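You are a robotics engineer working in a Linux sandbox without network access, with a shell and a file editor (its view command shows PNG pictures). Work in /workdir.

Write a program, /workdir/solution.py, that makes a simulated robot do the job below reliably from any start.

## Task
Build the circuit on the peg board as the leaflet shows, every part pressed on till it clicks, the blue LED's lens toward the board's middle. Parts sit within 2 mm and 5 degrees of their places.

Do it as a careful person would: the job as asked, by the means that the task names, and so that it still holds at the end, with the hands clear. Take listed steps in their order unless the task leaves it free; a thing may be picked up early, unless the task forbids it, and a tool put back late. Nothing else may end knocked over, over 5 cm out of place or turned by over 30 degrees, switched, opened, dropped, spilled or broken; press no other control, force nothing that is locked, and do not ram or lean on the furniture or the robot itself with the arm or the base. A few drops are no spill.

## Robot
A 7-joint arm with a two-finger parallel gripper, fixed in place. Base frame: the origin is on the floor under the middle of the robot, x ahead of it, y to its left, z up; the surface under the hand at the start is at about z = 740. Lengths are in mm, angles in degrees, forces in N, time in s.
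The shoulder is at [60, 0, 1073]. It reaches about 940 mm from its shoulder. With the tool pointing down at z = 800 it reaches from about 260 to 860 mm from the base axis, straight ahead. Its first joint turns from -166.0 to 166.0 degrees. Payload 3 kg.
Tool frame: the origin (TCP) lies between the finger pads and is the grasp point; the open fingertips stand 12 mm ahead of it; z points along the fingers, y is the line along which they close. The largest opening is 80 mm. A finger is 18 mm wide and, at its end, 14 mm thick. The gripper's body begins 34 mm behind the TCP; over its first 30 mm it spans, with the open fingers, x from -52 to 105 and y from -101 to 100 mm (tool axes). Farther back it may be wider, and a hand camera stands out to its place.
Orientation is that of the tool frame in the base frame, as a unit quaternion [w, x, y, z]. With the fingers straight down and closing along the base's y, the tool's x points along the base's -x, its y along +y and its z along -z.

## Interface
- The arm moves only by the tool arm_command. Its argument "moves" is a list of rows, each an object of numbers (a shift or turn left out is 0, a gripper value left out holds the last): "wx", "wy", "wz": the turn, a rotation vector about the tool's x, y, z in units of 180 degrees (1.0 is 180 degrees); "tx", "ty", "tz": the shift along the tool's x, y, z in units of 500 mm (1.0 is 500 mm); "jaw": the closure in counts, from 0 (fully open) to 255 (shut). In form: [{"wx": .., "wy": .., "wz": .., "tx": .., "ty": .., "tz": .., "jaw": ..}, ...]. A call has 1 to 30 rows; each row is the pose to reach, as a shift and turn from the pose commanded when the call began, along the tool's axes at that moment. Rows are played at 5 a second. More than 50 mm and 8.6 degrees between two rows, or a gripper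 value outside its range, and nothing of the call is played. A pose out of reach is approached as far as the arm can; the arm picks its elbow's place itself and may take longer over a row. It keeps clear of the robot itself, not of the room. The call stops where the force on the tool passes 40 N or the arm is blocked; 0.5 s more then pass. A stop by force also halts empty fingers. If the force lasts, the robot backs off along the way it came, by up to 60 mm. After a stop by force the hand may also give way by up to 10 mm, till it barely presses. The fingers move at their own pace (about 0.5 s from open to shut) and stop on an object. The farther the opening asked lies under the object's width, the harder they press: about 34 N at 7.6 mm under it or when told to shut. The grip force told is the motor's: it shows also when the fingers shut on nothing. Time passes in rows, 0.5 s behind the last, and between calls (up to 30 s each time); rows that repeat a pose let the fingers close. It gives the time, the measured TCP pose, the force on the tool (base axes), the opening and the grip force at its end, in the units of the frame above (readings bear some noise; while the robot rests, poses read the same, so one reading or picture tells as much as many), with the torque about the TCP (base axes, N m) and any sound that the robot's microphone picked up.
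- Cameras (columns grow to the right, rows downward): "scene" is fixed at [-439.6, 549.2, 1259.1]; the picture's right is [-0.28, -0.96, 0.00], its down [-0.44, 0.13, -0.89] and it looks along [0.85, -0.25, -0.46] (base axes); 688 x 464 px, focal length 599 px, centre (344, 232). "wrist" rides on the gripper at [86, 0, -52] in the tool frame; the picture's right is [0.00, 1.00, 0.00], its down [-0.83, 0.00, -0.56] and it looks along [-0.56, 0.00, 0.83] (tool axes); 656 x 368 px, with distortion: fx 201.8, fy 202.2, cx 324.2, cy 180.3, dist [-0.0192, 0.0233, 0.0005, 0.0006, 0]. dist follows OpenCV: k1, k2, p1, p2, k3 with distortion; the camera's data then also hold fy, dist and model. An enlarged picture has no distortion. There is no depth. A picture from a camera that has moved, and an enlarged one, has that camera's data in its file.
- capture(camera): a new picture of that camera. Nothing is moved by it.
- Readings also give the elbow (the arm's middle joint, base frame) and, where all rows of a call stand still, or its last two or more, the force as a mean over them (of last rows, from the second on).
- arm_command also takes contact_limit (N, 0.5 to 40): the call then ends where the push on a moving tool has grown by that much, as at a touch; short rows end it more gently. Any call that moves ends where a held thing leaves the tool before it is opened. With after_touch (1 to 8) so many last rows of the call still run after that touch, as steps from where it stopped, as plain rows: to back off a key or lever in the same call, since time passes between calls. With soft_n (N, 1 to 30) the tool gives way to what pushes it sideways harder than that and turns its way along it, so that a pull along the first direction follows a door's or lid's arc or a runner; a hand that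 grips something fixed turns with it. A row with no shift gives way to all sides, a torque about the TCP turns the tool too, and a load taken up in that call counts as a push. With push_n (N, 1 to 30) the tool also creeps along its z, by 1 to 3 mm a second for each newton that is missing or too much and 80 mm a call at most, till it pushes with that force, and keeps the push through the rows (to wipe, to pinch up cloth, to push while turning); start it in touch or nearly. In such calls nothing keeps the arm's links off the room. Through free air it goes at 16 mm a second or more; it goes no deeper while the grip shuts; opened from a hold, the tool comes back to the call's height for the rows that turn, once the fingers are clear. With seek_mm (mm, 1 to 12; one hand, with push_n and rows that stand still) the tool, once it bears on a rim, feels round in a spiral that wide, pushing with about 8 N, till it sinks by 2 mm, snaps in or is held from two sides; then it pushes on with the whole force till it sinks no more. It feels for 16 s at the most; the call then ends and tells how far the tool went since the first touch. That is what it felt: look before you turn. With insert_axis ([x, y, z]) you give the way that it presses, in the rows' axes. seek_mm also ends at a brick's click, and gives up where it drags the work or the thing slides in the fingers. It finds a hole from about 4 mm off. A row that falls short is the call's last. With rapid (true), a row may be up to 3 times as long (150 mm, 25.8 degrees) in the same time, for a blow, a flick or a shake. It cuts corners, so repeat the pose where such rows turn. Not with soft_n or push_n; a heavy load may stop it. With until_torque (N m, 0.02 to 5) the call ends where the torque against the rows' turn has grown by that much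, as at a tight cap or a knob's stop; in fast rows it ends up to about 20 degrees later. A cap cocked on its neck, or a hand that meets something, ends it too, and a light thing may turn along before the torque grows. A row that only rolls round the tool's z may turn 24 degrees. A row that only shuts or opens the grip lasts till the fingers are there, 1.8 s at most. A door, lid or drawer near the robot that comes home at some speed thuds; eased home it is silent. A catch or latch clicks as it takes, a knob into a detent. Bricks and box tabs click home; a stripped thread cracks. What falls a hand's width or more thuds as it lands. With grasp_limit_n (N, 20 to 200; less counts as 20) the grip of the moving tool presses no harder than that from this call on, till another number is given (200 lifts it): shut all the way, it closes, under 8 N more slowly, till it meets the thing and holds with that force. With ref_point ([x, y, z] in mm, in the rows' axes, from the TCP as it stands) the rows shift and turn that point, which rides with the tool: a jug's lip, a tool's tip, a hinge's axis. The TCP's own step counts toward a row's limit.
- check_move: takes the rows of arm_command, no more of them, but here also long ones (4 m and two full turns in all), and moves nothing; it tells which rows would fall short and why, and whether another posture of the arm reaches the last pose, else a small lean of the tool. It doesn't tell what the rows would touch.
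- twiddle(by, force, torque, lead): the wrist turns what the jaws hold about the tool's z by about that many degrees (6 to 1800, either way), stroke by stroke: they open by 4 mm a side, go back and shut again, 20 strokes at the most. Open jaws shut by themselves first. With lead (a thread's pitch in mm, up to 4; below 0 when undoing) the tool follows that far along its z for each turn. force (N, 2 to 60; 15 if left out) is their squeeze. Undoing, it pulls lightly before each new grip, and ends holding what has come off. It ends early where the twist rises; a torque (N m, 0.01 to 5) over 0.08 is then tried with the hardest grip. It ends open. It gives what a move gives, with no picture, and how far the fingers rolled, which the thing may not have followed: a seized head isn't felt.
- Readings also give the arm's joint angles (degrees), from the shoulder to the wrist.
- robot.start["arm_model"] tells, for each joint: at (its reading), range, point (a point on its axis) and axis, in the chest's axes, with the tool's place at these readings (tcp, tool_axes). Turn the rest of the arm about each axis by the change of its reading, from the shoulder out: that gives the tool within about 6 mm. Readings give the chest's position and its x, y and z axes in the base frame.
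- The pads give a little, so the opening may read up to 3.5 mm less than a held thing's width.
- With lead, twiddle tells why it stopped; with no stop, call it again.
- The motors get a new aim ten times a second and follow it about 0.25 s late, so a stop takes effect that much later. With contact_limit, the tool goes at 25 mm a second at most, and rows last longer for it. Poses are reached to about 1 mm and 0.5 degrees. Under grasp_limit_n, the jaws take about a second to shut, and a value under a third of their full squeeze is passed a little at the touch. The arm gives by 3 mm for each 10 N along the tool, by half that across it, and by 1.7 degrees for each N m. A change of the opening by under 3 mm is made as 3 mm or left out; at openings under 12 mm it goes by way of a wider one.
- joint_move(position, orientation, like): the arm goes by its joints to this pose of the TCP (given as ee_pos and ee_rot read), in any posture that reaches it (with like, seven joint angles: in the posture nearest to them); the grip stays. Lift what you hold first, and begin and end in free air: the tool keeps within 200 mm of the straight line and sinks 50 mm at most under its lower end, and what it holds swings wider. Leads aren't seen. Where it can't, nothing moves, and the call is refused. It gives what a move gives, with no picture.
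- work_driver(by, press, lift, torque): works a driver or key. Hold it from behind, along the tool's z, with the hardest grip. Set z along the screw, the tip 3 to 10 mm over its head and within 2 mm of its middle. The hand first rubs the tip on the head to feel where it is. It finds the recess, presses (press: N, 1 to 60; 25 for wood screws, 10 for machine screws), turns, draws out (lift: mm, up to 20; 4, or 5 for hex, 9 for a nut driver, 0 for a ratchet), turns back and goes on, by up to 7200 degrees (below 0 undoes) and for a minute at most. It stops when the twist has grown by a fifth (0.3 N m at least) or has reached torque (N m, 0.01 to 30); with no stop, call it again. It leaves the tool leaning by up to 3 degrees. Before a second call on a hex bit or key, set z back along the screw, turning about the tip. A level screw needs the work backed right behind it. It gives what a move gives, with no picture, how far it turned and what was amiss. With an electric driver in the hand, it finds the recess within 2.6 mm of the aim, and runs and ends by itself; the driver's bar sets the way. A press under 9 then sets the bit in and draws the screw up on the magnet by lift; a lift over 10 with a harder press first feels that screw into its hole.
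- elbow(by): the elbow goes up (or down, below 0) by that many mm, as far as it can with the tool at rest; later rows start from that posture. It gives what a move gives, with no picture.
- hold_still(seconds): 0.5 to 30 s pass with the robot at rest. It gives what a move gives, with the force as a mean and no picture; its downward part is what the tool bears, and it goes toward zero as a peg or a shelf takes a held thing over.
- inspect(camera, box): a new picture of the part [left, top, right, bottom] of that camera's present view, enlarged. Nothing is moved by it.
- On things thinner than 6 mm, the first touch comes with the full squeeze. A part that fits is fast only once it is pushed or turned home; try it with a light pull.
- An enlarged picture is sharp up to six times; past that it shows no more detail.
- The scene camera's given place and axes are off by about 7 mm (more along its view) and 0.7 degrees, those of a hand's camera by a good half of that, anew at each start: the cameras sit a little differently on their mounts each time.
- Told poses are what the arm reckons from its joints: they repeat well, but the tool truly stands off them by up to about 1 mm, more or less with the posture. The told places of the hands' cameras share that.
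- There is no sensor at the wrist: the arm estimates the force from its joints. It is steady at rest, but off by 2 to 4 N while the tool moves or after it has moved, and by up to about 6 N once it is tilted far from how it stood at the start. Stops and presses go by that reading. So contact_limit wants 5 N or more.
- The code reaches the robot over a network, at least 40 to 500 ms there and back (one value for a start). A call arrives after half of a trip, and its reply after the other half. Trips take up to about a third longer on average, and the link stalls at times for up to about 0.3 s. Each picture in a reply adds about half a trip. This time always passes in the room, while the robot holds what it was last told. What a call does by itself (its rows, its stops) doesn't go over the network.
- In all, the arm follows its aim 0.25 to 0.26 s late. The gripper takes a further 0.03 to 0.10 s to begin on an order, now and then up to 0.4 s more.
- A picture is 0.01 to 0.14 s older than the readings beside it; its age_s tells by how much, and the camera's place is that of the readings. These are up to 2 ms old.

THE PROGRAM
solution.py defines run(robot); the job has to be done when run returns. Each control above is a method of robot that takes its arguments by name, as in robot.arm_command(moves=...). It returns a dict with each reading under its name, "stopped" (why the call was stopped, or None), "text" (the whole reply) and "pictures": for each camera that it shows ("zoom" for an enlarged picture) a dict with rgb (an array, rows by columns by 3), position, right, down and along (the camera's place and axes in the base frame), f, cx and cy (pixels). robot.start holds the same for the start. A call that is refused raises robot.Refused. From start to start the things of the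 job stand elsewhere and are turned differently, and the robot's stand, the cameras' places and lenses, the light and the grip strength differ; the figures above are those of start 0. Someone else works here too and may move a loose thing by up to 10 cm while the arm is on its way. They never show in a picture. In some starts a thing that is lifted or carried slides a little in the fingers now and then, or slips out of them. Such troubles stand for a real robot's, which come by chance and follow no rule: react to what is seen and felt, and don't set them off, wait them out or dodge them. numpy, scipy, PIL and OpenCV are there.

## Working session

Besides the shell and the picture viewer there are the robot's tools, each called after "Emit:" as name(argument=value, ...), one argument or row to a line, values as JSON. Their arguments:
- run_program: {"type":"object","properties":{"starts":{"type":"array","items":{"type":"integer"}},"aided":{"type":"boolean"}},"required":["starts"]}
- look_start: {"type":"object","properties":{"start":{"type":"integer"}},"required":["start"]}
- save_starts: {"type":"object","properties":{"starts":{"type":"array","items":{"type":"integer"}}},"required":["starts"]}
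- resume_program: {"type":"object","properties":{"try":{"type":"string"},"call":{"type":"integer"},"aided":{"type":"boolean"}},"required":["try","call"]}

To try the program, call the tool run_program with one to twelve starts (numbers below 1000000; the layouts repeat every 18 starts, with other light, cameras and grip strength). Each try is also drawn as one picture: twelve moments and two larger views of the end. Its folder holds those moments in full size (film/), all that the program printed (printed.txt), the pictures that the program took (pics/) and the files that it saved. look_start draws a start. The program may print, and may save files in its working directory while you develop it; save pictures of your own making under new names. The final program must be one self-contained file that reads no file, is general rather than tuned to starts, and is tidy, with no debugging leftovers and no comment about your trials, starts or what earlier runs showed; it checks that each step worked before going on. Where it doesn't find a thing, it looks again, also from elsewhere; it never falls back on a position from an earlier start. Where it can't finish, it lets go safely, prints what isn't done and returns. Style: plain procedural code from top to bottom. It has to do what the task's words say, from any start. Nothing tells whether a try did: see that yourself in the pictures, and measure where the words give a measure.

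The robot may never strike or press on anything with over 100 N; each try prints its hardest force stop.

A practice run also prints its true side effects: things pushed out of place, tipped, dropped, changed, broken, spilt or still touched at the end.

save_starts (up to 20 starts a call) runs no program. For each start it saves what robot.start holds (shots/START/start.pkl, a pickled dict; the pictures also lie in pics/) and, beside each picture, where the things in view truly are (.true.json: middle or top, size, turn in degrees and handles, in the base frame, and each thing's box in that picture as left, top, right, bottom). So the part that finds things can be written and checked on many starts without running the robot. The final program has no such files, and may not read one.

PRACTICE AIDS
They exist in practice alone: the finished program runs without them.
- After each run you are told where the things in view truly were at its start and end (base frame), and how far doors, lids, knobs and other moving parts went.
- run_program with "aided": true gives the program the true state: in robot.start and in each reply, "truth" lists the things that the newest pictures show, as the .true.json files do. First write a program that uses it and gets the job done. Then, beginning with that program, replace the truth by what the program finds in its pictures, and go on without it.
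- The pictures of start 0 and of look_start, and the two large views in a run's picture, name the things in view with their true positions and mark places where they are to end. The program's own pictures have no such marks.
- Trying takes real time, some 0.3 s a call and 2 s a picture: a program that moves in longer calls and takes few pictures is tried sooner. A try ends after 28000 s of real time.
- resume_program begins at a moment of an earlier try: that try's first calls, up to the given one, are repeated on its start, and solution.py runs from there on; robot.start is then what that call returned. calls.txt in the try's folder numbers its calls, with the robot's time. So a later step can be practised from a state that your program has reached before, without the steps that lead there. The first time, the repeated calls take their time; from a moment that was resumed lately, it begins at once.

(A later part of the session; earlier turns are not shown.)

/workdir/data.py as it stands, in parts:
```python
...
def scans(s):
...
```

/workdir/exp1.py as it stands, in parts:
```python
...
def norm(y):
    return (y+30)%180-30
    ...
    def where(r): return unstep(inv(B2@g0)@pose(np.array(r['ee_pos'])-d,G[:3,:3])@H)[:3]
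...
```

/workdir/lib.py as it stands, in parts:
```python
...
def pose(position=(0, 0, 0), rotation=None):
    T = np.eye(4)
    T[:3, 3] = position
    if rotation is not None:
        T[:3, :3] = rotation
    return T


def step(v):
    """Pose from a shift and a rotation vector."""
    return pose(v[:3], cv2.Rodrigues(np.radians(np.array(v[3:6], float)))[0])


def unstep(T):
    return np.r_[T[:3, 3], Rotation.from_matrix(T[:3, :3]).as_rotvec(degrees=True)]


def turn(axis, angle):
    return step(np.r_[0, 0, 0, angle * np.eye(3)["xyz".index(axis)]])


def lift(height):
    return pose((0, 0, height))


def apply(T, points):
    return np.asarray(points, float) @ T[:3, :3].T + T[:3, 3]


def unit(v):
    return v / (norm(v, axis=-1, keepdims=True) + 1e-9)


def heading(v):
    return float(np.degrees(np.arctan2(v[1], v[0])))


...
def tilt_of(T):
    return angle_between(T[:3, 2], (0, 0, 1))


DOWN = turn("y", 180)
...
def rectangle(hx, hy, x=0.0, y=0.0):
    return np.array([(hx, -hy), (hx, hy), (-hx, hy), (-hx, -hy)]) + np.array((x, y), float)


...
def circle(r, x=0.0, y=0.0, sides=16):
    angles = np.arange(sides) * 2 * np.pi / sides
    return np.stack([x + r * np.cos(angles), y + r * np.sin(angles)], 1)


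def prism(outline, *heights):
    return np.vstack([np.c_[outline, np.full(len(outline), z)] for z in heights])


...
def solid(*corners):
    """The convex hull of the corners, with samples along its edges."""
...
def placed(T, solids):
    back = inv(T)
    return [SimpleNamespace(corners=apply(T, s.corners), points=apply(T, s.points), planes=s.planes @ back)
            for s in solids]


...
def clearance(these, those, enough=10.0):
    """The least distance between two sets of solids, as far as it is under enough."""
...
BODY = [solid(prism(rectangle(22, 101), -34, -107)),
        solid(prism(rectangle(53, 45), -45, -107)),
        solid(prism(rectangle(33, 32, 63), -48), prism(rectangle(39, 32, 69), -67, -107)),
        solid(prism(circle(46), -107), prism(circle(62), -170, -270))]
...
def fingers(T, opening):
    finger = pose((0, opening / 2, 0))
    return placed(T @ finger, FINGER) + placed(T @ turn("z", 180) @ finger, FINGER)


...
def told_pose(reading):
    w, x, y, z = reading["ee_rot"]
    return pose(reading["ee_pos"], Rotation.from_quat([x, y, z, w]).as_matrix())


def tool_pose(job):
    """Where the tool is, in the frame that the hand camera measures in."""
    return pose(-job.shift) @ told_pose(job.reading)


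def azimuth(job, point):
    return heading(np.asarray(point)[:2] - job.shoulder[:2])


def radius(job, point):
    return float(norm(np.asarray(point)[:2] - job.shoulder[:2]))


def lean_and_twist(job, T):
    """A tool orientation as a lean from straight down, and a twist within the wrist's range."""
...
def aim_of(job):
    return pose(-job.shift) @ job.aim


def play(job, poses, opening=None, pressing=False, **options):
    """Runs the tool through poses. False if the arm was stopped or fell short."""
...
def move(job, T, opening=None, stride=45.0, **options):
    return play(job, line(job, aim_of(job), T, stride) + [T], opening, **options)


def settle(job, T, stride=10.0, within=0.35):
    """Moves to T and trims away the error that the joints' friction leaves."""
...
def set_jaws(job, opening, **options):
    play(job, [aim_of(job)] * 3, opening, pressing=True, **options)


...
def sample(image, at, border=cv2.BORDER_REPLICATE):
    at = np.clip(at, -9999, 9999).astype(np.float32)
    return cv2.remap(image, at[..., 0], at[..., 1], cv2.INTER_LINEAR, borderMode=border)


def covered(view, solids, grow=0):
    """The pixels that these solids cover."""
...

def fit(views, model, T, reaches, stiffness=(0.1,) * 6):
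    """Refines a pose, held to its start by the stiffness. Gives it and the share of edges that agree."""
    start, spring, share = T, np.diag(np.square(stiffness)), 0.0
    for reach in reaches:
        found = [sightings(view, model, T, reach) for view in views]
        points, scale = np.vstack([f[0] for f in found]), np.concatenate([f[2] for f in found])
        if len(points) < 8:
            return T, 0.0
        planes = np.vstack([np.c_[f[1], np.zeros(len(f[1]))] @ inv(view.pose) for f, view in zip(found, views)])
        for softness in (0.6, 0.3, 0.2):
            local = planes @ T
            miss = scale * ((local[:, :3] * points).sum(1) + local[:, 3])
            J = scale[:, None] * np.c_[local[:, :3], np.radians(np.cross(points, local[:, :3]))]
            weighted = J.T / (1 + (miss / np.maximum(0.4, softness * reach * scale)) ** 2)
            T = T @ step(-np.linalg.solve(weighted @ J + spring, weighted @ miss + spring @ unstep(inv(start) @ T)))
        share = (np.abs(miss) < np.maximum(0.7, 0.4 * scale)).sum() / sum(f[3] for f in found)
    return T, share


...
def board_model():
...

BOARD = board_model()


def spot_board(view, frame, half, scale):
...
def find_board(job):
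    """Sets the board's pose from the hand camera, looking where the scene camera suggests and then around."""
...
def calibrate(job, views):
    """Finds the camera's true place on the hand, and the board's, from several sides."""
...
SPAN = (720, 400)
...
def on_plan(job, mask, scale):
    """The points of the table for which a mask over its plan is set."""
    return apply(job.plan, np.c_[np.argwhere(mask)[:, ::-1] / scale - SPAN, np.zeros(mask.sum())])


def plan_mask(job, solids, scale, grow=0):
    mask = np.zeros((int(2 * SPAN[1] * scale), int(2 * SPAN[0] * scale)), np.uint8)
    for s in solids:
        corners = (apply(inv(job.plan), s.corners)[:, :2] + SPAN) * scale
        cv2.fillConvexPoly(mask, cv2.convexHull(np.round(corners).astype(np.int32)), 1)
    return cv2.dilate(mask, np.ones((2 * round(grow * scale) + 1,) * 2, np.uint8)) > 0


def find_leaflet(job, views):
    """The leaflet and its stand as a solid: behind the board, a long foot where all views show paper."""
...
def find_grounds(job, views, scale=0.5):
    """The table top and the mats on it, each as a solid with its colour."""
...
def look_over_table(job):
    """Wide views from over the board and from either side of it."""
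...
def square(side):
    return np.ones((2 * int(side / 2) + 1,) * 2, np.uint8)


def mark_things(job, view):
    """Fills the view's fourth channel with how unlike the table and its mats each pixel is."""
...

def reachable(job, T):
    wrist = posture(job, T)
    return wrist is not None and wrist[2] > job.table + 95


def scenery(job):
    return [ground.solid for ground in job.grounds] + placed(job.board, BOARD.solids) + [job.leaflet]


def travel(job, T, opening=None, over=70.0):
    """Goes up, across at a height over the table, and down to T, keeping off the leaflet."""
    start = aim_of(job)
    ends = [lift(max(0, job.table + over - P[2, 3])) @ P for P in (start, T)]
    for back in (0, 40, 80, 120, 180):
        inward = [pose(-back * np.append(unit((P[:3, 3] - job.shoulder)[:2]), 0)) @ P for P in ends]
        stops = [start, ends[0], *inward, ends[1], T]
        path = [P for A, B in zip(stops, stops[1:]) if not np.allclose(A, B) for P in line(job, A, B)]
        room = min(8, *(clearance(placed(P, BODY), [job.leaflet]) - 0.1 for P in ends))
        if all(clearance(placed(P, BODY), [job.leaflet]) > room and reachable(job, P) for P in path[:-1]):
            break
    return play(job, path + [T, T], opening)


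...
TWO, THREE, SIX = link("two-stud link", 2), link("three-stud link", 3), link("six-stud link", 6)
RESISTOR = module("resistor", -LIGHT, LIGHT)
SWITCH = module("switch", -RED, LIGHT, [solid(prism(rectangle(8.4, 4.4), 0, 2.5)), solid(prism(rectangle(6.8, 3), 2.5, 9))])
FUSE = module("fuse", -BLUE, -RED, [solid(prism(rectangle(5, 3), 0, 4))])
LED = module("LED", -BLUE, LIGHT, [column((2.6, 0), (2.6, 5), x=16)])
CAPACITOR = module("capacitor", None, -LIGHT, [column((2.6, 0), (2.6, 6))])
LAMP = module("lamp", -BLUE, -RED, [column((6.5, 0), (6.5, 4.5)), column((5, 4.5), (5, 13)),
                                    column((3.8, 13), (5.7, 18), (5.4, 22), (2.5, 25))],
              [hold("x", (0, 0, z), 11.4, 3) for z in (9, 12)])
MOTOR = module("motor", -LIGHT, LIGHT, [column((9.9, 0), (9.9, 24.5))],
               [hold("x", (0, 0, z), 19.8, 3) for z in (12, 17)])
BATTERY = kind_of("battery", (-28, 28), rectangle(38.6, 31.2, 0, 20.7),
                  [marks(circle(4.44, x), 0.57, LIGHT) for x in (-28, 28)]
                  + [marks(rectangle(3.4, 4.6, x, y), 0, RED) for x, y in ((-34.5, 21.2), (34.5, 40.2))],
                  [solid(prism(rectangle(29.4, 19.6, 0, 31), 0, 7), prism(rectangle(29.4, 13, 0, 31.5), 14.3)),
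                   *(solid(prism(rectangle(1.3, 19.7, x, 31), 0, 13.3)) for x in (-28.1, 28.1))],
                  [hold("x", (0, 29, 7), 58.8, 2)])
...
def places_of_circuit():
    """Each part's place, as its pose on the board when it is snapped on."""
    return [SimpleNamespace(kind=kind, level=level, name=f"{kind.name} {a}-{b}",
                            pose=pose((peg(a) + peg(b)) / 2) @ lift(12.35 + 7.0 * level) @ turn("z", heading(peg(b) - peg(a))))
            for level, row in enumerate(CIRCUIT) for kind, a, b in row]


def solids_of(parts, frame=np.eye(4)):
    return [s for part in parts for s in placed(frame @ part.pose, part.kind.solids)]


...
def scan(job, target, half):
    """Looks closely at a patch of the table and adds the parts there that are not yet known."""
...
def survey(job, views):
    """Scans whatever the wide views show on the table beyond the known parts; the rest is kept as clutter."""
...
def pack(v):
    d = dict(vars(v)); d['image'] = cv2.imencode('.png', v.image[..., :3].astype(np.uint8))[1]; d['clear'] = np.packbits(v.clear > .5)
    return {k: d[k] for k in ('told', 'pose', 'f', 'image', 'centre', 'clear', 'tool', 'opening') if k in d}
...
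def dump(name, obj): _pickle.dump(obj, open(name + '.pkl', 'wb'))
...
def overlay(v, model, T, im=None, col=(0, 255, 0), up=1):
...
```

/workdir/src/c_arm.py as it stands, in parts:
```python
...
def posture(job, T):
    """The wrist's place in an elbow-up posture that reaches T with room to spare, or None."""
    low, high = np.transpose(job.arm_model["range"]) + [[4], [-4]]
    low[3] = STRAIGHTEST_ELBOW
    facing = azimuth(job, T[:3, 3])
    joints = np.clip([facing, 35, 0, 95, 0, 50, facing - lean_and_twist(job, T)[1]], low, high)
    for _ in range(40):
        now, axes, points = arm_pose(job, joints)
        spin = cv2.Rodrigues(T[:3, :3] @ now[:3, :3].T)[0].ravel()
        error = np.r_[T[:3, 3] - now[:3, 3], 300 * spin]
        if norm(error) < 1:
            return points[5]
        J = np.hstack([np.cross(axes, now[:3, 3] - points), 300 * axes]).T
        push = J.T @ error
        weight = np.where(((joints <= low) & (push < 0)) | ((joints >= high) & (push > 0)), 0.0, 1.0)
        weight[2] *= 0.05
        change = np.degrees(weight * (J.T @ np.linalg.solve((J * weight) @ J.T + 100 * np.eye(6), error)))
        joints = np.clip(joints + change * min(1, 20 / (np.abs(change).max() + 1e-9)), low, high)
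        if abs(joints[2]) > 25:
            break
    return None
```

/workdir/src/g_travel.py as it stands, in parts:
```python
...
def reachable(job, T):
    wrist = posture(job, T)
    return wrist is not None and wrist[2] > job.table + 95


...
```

```bash
cd /workdir && python - <<'EOF'
s=open('src/d_pics.py').read()
s=s.replace('''def fit(views, model, T, reaches, stiffness=(0.1,) * 6):
    """Refines a pose, held to its start by the stiffness. Gives it and the share of edges that agree."""
    start, spring, share = T, np.diag(np.square(stiffness)), 0.0
''','''def fit(views, model, T, reaches, stiffness=(0.1,) * 6, frame=None):
    """Refines a pose, held to its start by a stiffness along and about its own axes or a frame's.

    Gives the pose and the share of the edges that agree with it.
    """
    axes = np.eye(6) if frame is None else np.kron(np.eye(2), (inv(frame) @ T)[:3, :3])
    start, spring, share = T, axes.T @ np.diag(np.square(stiffness)) @ axes, 0.0
''')
open('src/d_pics.py','w').write(s)
s=open('src/g_travel.py').read()
s=s.replace('''    return [ground.solid for ground in job.grounds] + placed(job.board, BOARD.solids) + [job.leaflet]
''','''    return [ground.solid for ground in job.grounds] + placed(job.board, BOARD.solids + [PEGS]) + [job.leaflet]
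''').replace("over=70.0","over=OVER").replace("def reachable(","OVER = 82.0  # the tool's height over the table on its way\n\n\ndef reachable(").replace("about\n\n\nOVER","about\n\nOVER")
open('src/g_travel.py','w').write(s)
s=open('src/e_board.py').read()
s=s.replace("BOARD = board_model()\n","BOARD = board_model()\nPEGS = solid(prism(rectangle(143, 101), 0, 5.85))\n")
open('src/e_board.py','w').write(s)
EOF
cat > src/j_plan.py <<'EOF'


# ---------------------------------------------------------------- planning grips


def obstacles(job, but=None):
    others = [part for part in job.loose if part is not but]
    return scenery(job) + job.clutter + solids_of(others) + solids_of(job.done, job.board)


def has_room(job, T, opening, solids, least=0.8):
    """Whether the hand can come straight down to T among the solids."""
    return (all(clearance(fingers(P, opening) + placed(P, BODY), solids, least) >= least for P in (T, lift(9) @ T))
            and clearance(placed(T, BODY), solids, 3) >= 3 and reachable(job, T) and reachable(job, lift(50) @ T))


def opening_for(job, part, hold, T, solids):
    """The widest handy opening with which the hand has room to take the part at T, or None."""
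    own = solids_of([part])
    for spare in (9, 4.5):
        opening = min(80, hold.width + spare)
        if has_room(job, T, opening, solids) and clearance(fingers(T, opening) + placed(T, BODY), own, 1) > 0.7:
            closed = fingers(T, hold.width + 2.5)
            return opening if clearance(closed, own, 1) > -0.2 else None
    return None


def squared(held, hold):
    """A part's pose in the tool's frame once the pads have centred and squared it."""
    across, centre = held[:3, :3] @ hold.axis, apply(held, hold.centre)
    spin = np.degrees(np.cross(across, (0, np.sign(across[1]), 0)))
    return step(np.r_[centre * (1, 0, 1), spin]) @ pose(-centre) @ held


def twisting(job, *poses):
    return np.abs(np.diff([lean_and_twist(job, T)[1] for T in poses])).sum()


def plan_direct(job, place):
    """A grip across a loose part that takes it straight to the place, or None."""
    options = []
    for part in [part for part in job.loose if part.kind is place.kind and tilt_of(part.pose) < 20]:
        roll = np.degrees(np.arcsin(part.pose[2, 1]))
        flips = (0,) if part.kind in (BATTERY, LED) else (0, 180)
        for hold, side, flip, depth in product(part.kind.holds[:3], (0, 180), flips, (8.9, 9.6)):
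            level = part.pose @ pose(hold.centre) @ turn("x", -roll * (abs(roll) < 5))
            T = level @ turn("z", side) @ DOWN @ lift(-depth)
            seat = place.pose @ turn("z", flip)
            there = job.board @ seat @ inv(squared(inv(T) @ part.pose, hold))
            cost = 2 * hold.cost + 2 * depth + twisting(job, aim_of(job), T, there) / 150 + job.doubt * job.dice.random()
            options.append(SimpleNamespace(part=part, hold=hold, tool=T, seat=seat, there=there, cost=cost))
    for grip in sorted(options, key=lambda grip: grip.cost):
        solids = obstacles(job, grip.part)
        grip.opening = opening_for(job, grip.part, grip.hold, grip.tool, solids)
        if grip.opening and has_room(job, grip.there, grip.hold.width + 5, solids):
            return grip
    return None


def uprighted(kind, held, T, opening):
    """The best way to stand a held part on level ground: its cost, and the tool's pose over the origin."""
    part = T @ held
    tilt, axis = tilt_of(part), unit(np.cross(part[:3, 2], (0, 0, 1)))
    angles = np.linspace(0, tilt, 2 + int(tilt / 3))
    turns = Rotation.from_rotvec(np.outer(angles, axis), degrees=True).as_matrix() @ T[:3, :3]
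    ups = turns[:, 2].T
    tips = np.vstack([s.corners for s in fingers(np.eye(4), opening)])
    foot = (apply(held, kind.corners) @ ups).min(0) - 0.5
    low = np.min([foot, (tips @ ups).min(0) - 1, (np.vstack([s.corners for s in BODY]) @ ups).min(0) - 3.5], 0)
    left, drop, top_heavy = tilt - angles, foot - low, kind in (LAMP, MOTOR)
    cost = np.where(left > 25, 15 + 0.1 * (tilt + angles if top_heavy else left), (0.3 if top_heavy else 0.05) * left)
    cost += 0.7 * drop + 100 * (drop > (2 if top_heavy else 7)) + 2 * (1 + ups[2])
    best = np.argmin(cost)
    middle = turns[best] @ apply(held, (0, kind.middle, 0))
    return cost[best], pose((-middle[0], -middle[1], -low[best]), turns[best])


def plan_transfer(job, parts):
    """The best grip of any sort for taking one of these parts to a free spot, or None."""
    options = []
    for part in parts:
        for hold in part.kind.holds:
            across = part.pose[:3, :3] @ hold.axis
            rise = np.degrees(np.arcsin(across[2]))
            askews = [askew for askew in {0, round(rise / 2), round(rise)} if abs(askew) < 26 > abs(rise - askew)]
            for askew, side, lean, aside, depth in product(askews, (1, -1), (-34, -27, -20, -10, 0, 10, 20, 30, 38, 44, 50),
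                                                           (0, 3, -3, 5.5, -5.5), (5, 8.9, 10, 11)):
                cost = (hold.cost + abs(askew) / 8 + abs(rise - askew) / 12 + abs(lean) / 15 + abs(aside) / 5
                        + 1.5 * max(0, depth - 8.5) + job.doubt * job.dice.random())
                shape = (heading(side * across) - 90, side * (rise - askew), lean, aside,
                         depth - hold.width / 2 * np.sin(np.radians(abs(askew))))
                options.append((cost, part, hold, shape))
    best, solids = None, {id(part): obstacles(job, part) for part in parts}
    for cost, part, hold, (twist, roll, lean, aside, depth) in sorted(options, key=lambda option: option[0]):
        if best and cost > best.cost:
            break
        T = (pose(apply(part.pose, hold.centre)) @ turn("z", twist) @ turn("x", roll) @ DOWN @ turn("y", lean)
             @ pose((-aside, 0, -depth)))
        if apply(T, prism(rectangle(8.2, hold.width / 2 + 16), 12))[:, 2].min() < job.table + 0.8:
            continue
        cost += uprighted(part.kind, squared(inv(T) @ part.pose, hold), T, hold.width + 8)[0]
        if cost < (best.cost if best else 100):
            opening = opening_for(job, part, hold, T, solids[id(part)])
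            if opening:
                best = SimpleNamespace(part=part, hold=hold, tool=T, opening=opening, cost=cost)
    return best


def plan_landing(job, kind, held, opening, scale=0.25):
    """The tool's pose for setting the held part down on a near, free and level spot, or None."""
    here, solids = aim_of(job), obstacles(job)
    upright = uprighted(kind, held, here, opening)[1]
    taken = plan_mask(job, solids[len(job.grounds):], scale) | plan_mask(job, [job.leaflet], scale, 80)
    spots, rooms = [], []
    for k, ground in enumerate(job.grounds):
        if kind.size[1] < 7 or norm(ground.colour - job.white) > 0.14:
            free = plan_mask(job, [ground.solid], scale) & ~taken
            free &= ~plan_mask(job, [mat.solid for mat in job.grounds[k + 1:]], scale)
            room = cv2.distanceTransform(np.uint8(free), cv2.DIST_L2, 5) / scale
            wide = (room > 30) & (np.indices(room.shape) % 4 == 0).all(0)
            for spot, space in zip(on_plan(job, wide, scale), room[wide]):
                if 380 < radius(job, spot) < 720:
                    spots.append((norm(spot - here[:3, 3]) - 6 * min(space, 75), pose((*spot[:2], ground.top)), room))
    for least, (_, spot, room) in product((28, 16), sorted(spots, key=lambda s: s[0])[:150]):
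        poses = [spot @ turn("z", angle) @ upright for angle in range(0, 360, 30)]
        for T in sorted(poses, key=lambda T: twisting(job, here, T)):
            at = (apply(inv(job.plan) @ T @ held, kind.corners)[:, :2] + SPAN) * scale
            if sample(room, at[None]).min() > least and has_room(job, T, opening, solids, 0.5):
                return T
    return None
EOF
cat > src/k_act.py <<'EOF'


# ---------------------------------------------------------------- handling the parts

LYING = (0.1, 0.1, 30, 30, 30, 0.1)  # the stiffness of a thing that can only slide on the table


def holding(job, hold):
    return hold.width - 4.5 < job.reading["opening"] < hold.width + 3


def rise(job, opening=None):
    T = aim_of(job)
    return move(job, lift(max(0, job.table + OVER - T[2, 3])) @ T, opening, stride=25)


def let_go(job, hold):
    set_jaws(job, min(80, hold.width + 6))
    rise(job)


def pick(job, grip):
    """Takes the part as planned if it still lies there, and lifts it. Gives its pose in the tool's frame, or None."""
    part = grip.part
    job.loose = [other for other in job.loose if other is not part]
    if not travel(job, lift(28) @ grip.tool, grip.opening):
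        note("travel failed", job.reading["stopped"])  #dbg
        return None
    view = look(job, apply(part.pose, 1.25 * part.kind.corners))
    mark_things(job, view)
    T, share = fit([view], part.kind, part.pose, (4, 2, 1, 0.6), LYING, np.eye(4))
    note("hover", part.kind.name, round(share, 2), unstep(inv(part.pose) @ T), pic=(view, part.kind, T))  #dbg
    if share < 0.5 or norm(T[:3, 3] - part.pose[:3, 3]) > 4:
        return None
    tool = T @ inv(part.pose) @ grip.tool
    if not (settle(job, lift(14) @ tool) and move(job, tool, stride=7, contact_limit=10) and settle(job, tool)):
        note("descent failed", job.reading["stopped"], unstep(inv(tool) @ tool_pose(job)))  #dbg
        return None
    held = squared(inv(tool_pose(job)) @ T, grip.hold)
    set_jaws(job, 0)
    note("gripped", job.reading["opening"], job.reading["gripper_force"], held[:3, 3])  #dbg
    if holding(job, grip.hold) and move(job, lift(12) @ tool, stride=6) and rise(job) and holding(job, grip.hold):
        return held
    note("lift failed", job.reading["stopped"], job.reading["opening"])  #dbg
    let_go(job, grip.hold)
    return None


def set_down(job, grip, held):
    """Sets the held part down on a free spot, as upright as it can be, and looks how it lies. False if it got lost."""
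    kind = grip.part.kind
    T = plan_landing(job, kind, held, min(80, grip.hold.width + 6))
    if T is None:
        T = grip.tool
    note("landing", (T @ held)[:3, 3], "tilt", round(tilt_of(T @ held)), "lean", round(180 - tilt_of(T)))  #dbg
    arrived = travel(job, lift(12) @ T) and holding(job, grip.hold)
    if arrived:
        move(job, T, stride=3, contact_limit=8)
    note("set down", arrived, job.reading["stopped"], job.reading["opening"], job.reading["ft_force"])  #dbg
    spot = apply(tool_pose(job) @ held, (0, kind.middle, 0))
    let_go(job, grip.hold)
    scan(job, np.r_[spot[:2], job.table + 10], np.full(2, max(kind.size) + 25))
    return arrived


def built_board(job):
    """The board with the parts that are on it, as a model to fit."""
    edges = [BOARD.edges]
    for place in job.done:
        printed, R = place.kind.print.edges[::2].copy(), place.pose[:3, :3]
        printed["at"] = apply(place.pose, printed["at"])
        printed["along"], printed["out"] = printed["along"] @ R.T, printed["out"] @ R.T
        edges.append(printed)
    return SimpleNamespace(edges=np.concatenate(edges), solids=BOARD.solids + solids_of(job.done))


def sight_board(job, view, hiding, reaches=(4, 2, 1, 0.6)):
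    """The board's pose as this view shows it past the hiding solids, and the share of it that agrees."""
    rest = SimpleNamespace(**{**vars(view), "clear": view.clear * ~covered(view, hiding, round(view.f / 50))})
    return fit([rest], built_board(job), job.board, reaches, (0.1, 0.1, 3, 10, 10, 0.1))


def press_on(job, grip, held):
    """Carries the held part over its place and presses it on. False if it is still loose."""
    kind = grip.part.kind
    T = job.board @ grip.seat @ inv(held)
    if not travel(job, lift(job.table + OVER - T[2, 3]) @ T) or not holding(job, grip.hold):
        note("carry failed", job.reading["stopped"], job.reading["opening"])  #dbg
        return False
    view = look(job, [T[:3, 3]], 1)
    board, share = sight_board(job, view, placed(view.tool @ held, kind.solids))
    note("board", round(share, 2), unstep(inv(job.board) @ board), pic=(view, built_board(job), board))  #dbg
    if share < 0.5:
        return False
    if not move(job, lift(9) @ board @ grip.seat @ inv(held), stride=20):
        return False
    view = look(job, apply(tool_pose(job) @ held, 1.3 * kind.corners))
    tight, share = fit([view], kind.print, view.tool @ held, (2, 1, 0.6), (0.1, 0.1, 30, 30, 10, 0.1), view.tool)
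    slack, other = fit([view], kind.print, view.tool @ held, (4, 2, 1, 0.6), (0.1, 0.1, 1, 30, 1, 0.1), view.tool)
    note("in hand", round(share, 2), unstep(inv(view.tool @ held) @ tight), round(other, 2), unstep(inv(view.tool @ held) @ slack), pic=(view, kind.print, tight))  #dbg
    held = inv(view.tool) @ tight
    seat = board @ grip.seat
    for offset in (0, 1.2, -1.2):
        T = seat @ pose((offset, 0, 0)) @ inv(held)
        settle(job, lift(3.5) @ T)
        T = lift(-3.5) @ aim_of(job)
        play(job, [lift(-depth) @ T for depth in (-2, -0.5, 1.5, 3.5, 5.5, 7, 8.3, 8.3, 8.3)], pressing=True)
        snapped = "snap" in job.heard
        note("press", offset, job.heard, job.reading["stopped"], job.reading["ft_force"], unstep(inv(seat) @ tool_pose(job) @ held))  #dbg
        play(job, [lift(-3) @ T, T, T], pressing=True)
        if snapped:
            let_go(job, grip.hold)
            view = look(job, apply(seat, prism(circle(75), 0)))  #dbg
            b2, sh2 = sight_board(job, view, placed(seat, kind.solids))  #dbg
            t2, sh3 = fit([view], kind.print, b2 @ grip.seat, (2, 1, 0.6), (100, 100, 0.1, 100, 1, 100))  #dbg
            note("after", round(sh2, 2), unstep(inv(board) @ b2), round(sh3, 2), unstep(inv(b2 @ grip.seat) @ t2))  #dbg
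            return True
    rise(job)
    return False
EOF
cat > src/y_job.py <<'EOF'


# ---------------------------------------------------------------- the job


def new_job(robot):
    start = robot.start
    model = {key: np.array(value) for key, value in start["arm_model"].items()}
    chest = np.array(start["chest position"])
    return SimpleNamespace(robot=robot, reading=start, aim=told_pose(start), shift=np.zeros(3), heard="",
                           correction=np.eye(4), arm_model=model, chest=chest, shoulder=chest + (60, 0, 0),
                           loose=[], clutter=[], done=[], doubt=0, dice=np.random.default_rng(0))


def prepare(job):
    """Finds the board, calibrates the hand camera on it, and takes stock of the table."""
    views = find_board(job)
    if not views or not calibrate(job, views):
        return False
    job.plan = pose((*job.board[:2, 3], job.table)) @ turn("z", azimuth(job, job.board[:3, 3]) - 90)
    views = look_over_table(job)
    job.leaflet = find_leaflet(job, views)
    job.grounds = find_grounds(job, views)
    survey(job, views)
    note("stock", len(job.loose), len(job.clutter), "; ".join(f"{p.kind.name[:5]} {p.pose[0,3]:.0f},{p.pose[1,3]:.0f} t{tilt_of(p.pose):.0f}" for p in job.loose))  #dbg
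    return True


def advance(job, places):
    """One step toward filling these places. False if it went wrong."""
    for place in places:
        grip = plan_direct(job, place)
        if grip:
            note("== direct", place.name, grip.part.pose[:3, 3], grip.hold.centre, grip.opening)  #dbg
            held = pick(job, grip)
            if held is None:
                return False
            if press_on(job, grip, held):
                job.done.append(place)
                return True
            if holding(job, grip.hold):
                set_down(job, grip, held)
            return False
    for place in places:
        grip = plan_transfer(job, [part for part in job.loose if part.kind is place.kind])
        if grip:
            note("== transfer", place.name, grip.part.pose[:3, 3], "tilt", round(tilt_of(grip.part.pose)), grip.hold.axis, grip.hold.centre, grip.opening, "cost", round(grip.cost, 1), "lean", round(180 - tilt_of(grip.tool)))  #dbg
            held = pick(job, grip)
            return held is not None and set_down(job, grip, held)
    note("== no plan", [place.name for place in places])  #dbg
    return False


def run(robot):
    job = new_job(robot)
    places = places_of_circuit()
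    if prepare(job):
        for _ in range(70):
            todo = [place for place in places if all(place is not other for other in job.done)]
            if not todo or job.doubt > 4:
                break
            if advance(job, [place for place in todo if place.level == todo[0].level]):
                job.doubt = 0
            else:
                job.doubt += 1
                rise(job)
                survey(job, look_over_table(job))
    move(job, lift(150) @ aim_of(job), 80)
    missing = [place.name for place in places if all(place is not other for other in job.done)]
    print("Not done: " + ", ".join(missing) if missing else "The circuit is built.")
EOF
cat >> dev.py <<'EOF'
_LOG = dict(n=0, t0=_time.time())
def note(*a, pic=None):
    txt = ' '.join(str(np.round(x, 2)) if isinstance(x, (np.ndarray, list)) and np.asarray(x).dtype.kind == 'f' else str(x) for x in a)
    if pic is not None:
        _LOG['n'] += 1; txt += f" [{_LOG['n']}]"
        cv2.imwrite(f"o{_LOG['n']:03d}.jpg", overlay(*pic))
    with open('log.txt', 'a') as f: f.write(f"{_time.time() - _LOG['t0']:.0f} {txt}\n")
_look = look
def look(job, points, zoom=6.0):
    v = _look(job, points, zoom); _LOG['k'] = _LOG.get('k', 0) + 1
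    st = {k: getattr(job, k) for k in ('board', 'correction', 'table', 'plan', 'leaflet', 'grounds', 'white', 'clutter') if hasattr(job, k)}
    st['loose'] = [(p.kind.name, p.pose) for p in job.loose]; st['done'] = [p.name for p in job.done]
    dump(f"v{_LOG['k']:03d}", dict(view=pack(v), state=st, n=_LOG['n'], time=job.reading['time']))
    return v
EOF
cat > mk.sh <<'EOF'
#!/bin/bash
# ./mk.sh: lib.py + solution.py with logging; ./mk.sh final: the clean program
cd /workdir
cat src/[a-y]*.py dev.py > lib.py
if [ "$1" = final ]; then cat src/[a-y]*.py | grep -v '#dbg$' > solution.py; elif [ "$1" = dev ]; then cp lib.py solution.py; elif [ -n "$1" ]; then cat lib.py $1 > solution.py; fi
true
EOF
./mk.sh; cat > t14.py <<'EOF'
from data import *
import lib
for s in map(int,sys.argv[1:]):
    job,W,S=scans(s)
    try: job.loose=[SimpleNamespace(kind=[k for k in (TWO,THREE,SIX,RESISTOR,SWITCH,FUSE,LED,CAPACITOR,LAMP,MOTOR,BATTERY) if k.name==n][0],pose=T) for n,T in pickle.load(open(f'/tmp/loose{s}.pkl','rb'))]
    except FileNotFoundError:
        for i,(t,h,vs) in enumerate(S):
            lib.look_from_two_sides=lambda *a:vs
            scan(job,t,h)
        pickle.dump([(p.kind.name,p.pose) for p in job.loose],open(f'/tmp/loose{s}.pkl','wb'))
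    print('---',s)
    todo=places_of_circuit()
    while todo:
        t0=time.time()
        lv=[p for p in todo if p.level==todo[0].level]
        for place in lv:
            g=plan_direct(job,place)
            if g: break
        if g:
            print(place.name[:5],end=f'({g.hold.centre[0]:.0f}) ')
        else:
            for place in lv:
                g=plan_transfer(job,[p for p in job.loose if p.kind is place.kind])
                if g: break
            if not g: print('\nNO PLAN',[p.name for p in lv],[(p.kind.name,p.pose[:3,3]) for p in job.loose if any(p.kind is q.kind for q in lv)],round(time.time()-t0,1)); job.done+=lv; todo=[p for p in todo if p.level!=lv[0].level]; continue
            H=squared(inv(g.tool)@g.part.pose,g.hold); job.aim=lift(60)@g.tool
            job.loose=[p for p in job.loose if p is not g.part]; t1=time.time()
            T=plan_landing(job,g.part.kind,H,min(80,g.hold.width+6))
            print('\n  transfer',place.name,g.part.pose[:3,3].round(),'tilt',round(tilt_of(g.part.pose)),g.hold.axis,g.hold.centre,'op',g.opening,'cost',round(g.cost,1),'lean',round(180-tilt_of(g.tool)),'centre',apply(inv(g.tool)@g.part.pose,g.hold.centre),'->',None if T is None else ((T@H)[:3,3].round(),round(tilt_of(T@H)),round(180-tilt_of(T))),round(t1-t0,1),round(time.time()-t1,1))
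        job.loose=[p for p in job.loose if p is not g.part]; job.done.append(place); todo=[p for p in todo if p is not place]
    print()
EOF
python t14.py 6 13 17
```

```text
--- 6
batte(0) two-s(0) two-s(0) six-s(0) six-s(0) three(0) three(0) three(0) two-s(0) switc(0) fuse (0) resis(0) resis(0) resis(0) LED V(0) 
  transfer two-stud link T2-U2 [298. 591. 749.] tilt 34 [1. 0. 0.] [ 0.   0.  -2.1] op 51.2 cost 4.8 lean 1 centre [-3.   0.   8.9] -> (array([226., 640., 754.]), 6, 28) 0.1 0.0

  transfer lamp T7-V7 [694. 310. 758.] tilt 99 [1. 0. 0.] [ 0.  0. 12.] op 20.4 cost 10.8 lean 27 centre [ 0.  -0.   8.9] -> (array([627., 296., 755.]), 15, 58) 0.9 0.1

  transfer motor P9-R9 [734. 262. 757.] tilt 94 [1. 0. 0.] [ 0.  0. 12.] op 28.8 cost 11.0 lean 20 centre [-3.  -0.   8.9] -> (array([761., 106., 749.]), 15, 59) 3.3 0.0
capac(0) capac(0) 
--- 13
batte(0) two-s(0) two-s(0) six-s(0) six-s(0) three(0) three(0) 
  transfer three-stud link R9-T9 [352. 485. 744.] tilt 161 [1. 0. 0.] [ 0.   0.  -2.1] op 79.2 cost 31.2 lean 0 centre [-3.   0.   8.9] -> (array([266., 546., 753.]), 113, 48) 0.9 0.0
two-s(0) two-s(0) switc(0) fuse (0) resis(0) LED V(0) 
  transfer resistor P7-R7 [479. 144. 750.] tilt 12 [0. 1. 0.] [ 0.   0.  -2.1] op 31.2 cost 1.9 lean 5 centre [ 0.   -0.    7.74] -> (array([603., 118., 755.]), 3, 4) 0.3 0.0

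  transfer resistor T9-V9 [800. 219. 751.] tilt 21 [0. 1. 0.] [ 6.   0.  -2.1] op 26.7 cost 8.0 lean 11 centre [ 5.5  -0.    9.07] -> (array([659., 104., 754.]), 0, 4) 0.9 0.0

  transfer lamp T7-V7 [709. 275. 759.] tilt 101 [1. 0. 0.] [ 0.  0. 12.] op 20.4 cost 9.6 lean 34 centre [0.  0.  8.9] -> (array([648., 116., 755.]), 9, 58) 1.0 0.0

  transfer motor P9-R9 [860. 171. 755.] tilt 102 [1. 0. 0.] [ 0.  0. 17.] op 28.8 cost 30.9 lean 20 centre [3.   0.   4.48] -> (array([776., -28., 755.]), 102, 20) 16.8 0.0
capac(0) 
NO PLAN ['capacitor T7-T9'] [] 0.0

--- 17
two-s(0) two-s(0) six-s(0) six-s(0) three(0) three(0) three(0) 
  transfer battery T2-R2 [257. 818. 752.] tilt 2 [1. 0. 0.] [ 0. 29.  7.] op 67.8 cost 4.7 lean 27 centre [ 0.  -0.   8.9] -> (array([755.,  57., 748.]), 0, 28) 4.6 0.1
two-s(0) switc(0) fuse (0) resis(0) resis(6) LED V(0) 
  transfer two-stud link T2-U2 [327. 789. 754.] tilt 6 [0. 1. 0.] [ 0.   0.  -2.1] op 22.0 cost 3.9 lean 20 centre [ 5.5  -0.    8.22] -> (array([230., 696., 754.]), 0, 20) 4.7 0.0

  transfer resistor T9-V9 [713. 435. 751.] tilt 5 [0. 1. 0.] [-13.    0.   -2.1] op 31.2 cost 2.8 lean 1 centre [-0.  -0.   8.9] -> (array([668., 347., 754.]), 0, 5) 0.6 0.0

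  transfer lamp T7-V7 [764. 395. 758.] tilt 102 [1. 0. 0.] [ 0.  0. 12.] op 20.4 cost 12.9 lean 27 centre [ 3.  -0.   8.9] -> (array([678., 359., 756.]), 18, 57) 1.4 0.0

  transfer motor P9-R9 [853. 303. 757.] tilt 89 [0. 0. 1.] [28.   0.  -2.3] op 19.2 cost 32.7 lean 10 centre [0. 0. 5.] -> (array([712., 226., 763.]), 89, 10) 38.6 0.0
capac(0) capac(0) 
```

```bash
cd /workdir && python - <<'EOF'
s=open('src/g_travel.py').read()
s=s.replace('''    wrist = posture(job, T)
    return wrist is not None and wrist[2] > job.table + 95
''','''    key = (*np.round(T[:3, 3] / 8), *np.round(30 * T[:3, 1:3]).ravel())
    if key not in job.reached:
        wrist = posture(job, T)
        job.reached[key] = wrist is not None and wrist[2] > job.table + 95
    return job.reached[key]
''')
open('src/g_travel.py','w').write(s)
s=open('src/y_job.py').read()
s=s.replace("loose=[],","reached={}, loose=[],")
open('src/y_job.py','w').write(s)
s=open('src/c_arm.py').read()
s=s.replace("    for _ in range(40):\n","    before = np.inf\n    for _ in range(40):\n").replace('''            return points[5]
''','''            return points[5]
        if abs(before - norm(error)) < 0.01 * norm(error):
            break
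        before = norm(error)
''')
open('src/c_arm.py','w').write(s)
EOF
./mk.sh; python -m cProfile -s tottime t14.py 17 2>&1 | cut -c1-200 | head -32
```

```text
--- 17
two-s(0) two-s(0) six-s(0) six-s(0) three(0) three(0) three(0) 
  transfer battery T2-R2 [257. 818. 752.] tilt 2 [1. 0. 0.] [ 0. 29.  7.] op 67.8 cost 4.7 lean 27 centre [ 0.  -0.   8.9] -> (array([755.,  57., 748.]), 0, 28) 4.1 0.3
two-s(0) switc(0) fuse (0) resis(0) resis(6) LED V(0) 
  transfer two-stud link T2-U2 [327. 789. 754.] tilt 6 [0. 1. 0.] [ 0.   0.  -2.1] op 22.0 cost 3.9 lean 20 centre [ 5.5  -0.    8.22] -> (array([230., 696., 754.]), 0, 20) 3.7 0.0

  transfer resistor T9-V9 [713. 435. 751.] tilt 5 [0. 1. 0.] [-13.    0.   -2.1] op 31.2 cost 2.8 lean 1 centre [-0.  -0.   8.9] -> (array([668., 347., 754.]), 0, 5) 0.9 0.0

  transfer lamp T7-V7 [764. 395. 758.] tilt 102 [1. 0. 0.] [ 0.  0. 12.] op 20.4 cost 12.9 lean 27 centre [ 3.  -0.   8.9] -> (array([678., 359., 756.]), 18, 57) 1.7 0.0

  transfer motor P9-R9 [853. 303. 757.] tilt 89 [0. 0. 1.] [28.   0.  -2.3] op 19.2 cost 32.7 lean 10 centre [0. 0. 5.] -> (array([712., 226., 763.]), 89, 10) 19.4 0.0
capac(0) capac(0) 
         37613709 function calls (37588896 primitive calls) in 35.973 seconds

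   Ordered by: internal time

   ncalls  tottime  percall  cumtime  percall filename:lineno(function)
  5616210    9.312    0.000    9.312    0.000 {method 'reduce' of 'numpy.ufunc' objects}
   782635    2.782    0.000    2.916    0.000 lib.py:46(apply)
    18818    2.403    0.000   15.203    0.001 lib.py:146(clearance)
   233280    1.355    0.000    1.355    0.000 {Rodrigues}
      315    1.264    0.004    1.264    0.004 {filter2D}
    19588    1.024    0.000    2.734    0.000 lib.py:265(arm_pose)
   107464    1.020    0.000    1.497    0.000 _index_tricks_impl.py:344(__getitem__)
   809517    0.864    0.000    0.864    0.000 {built-in method numpy.array}
  2729223    0.830    0.000    5.510    0.000 {method 'min' of 'numpy.ndarray' objects}
  2708463    0.808    0.000    5.657    0.000 {method 'max' of 'numpy.ndarray' objects}
    61908    0.765    0.000    2.619    0.000 numeric.py:1556(cross)
    78588    0.668    0.000    3.912    0.000 lib.py:124(placed)
      615    0.652    0.001    5.611    0.009 lib.py:277(posture)
   371875    0.646    0.000    1.039    0.000 numeric.py:1420(normalize_axis_tuple)
     9673    0.632    0.000    3.557    0.000 lib.py:988(uprighted)
```

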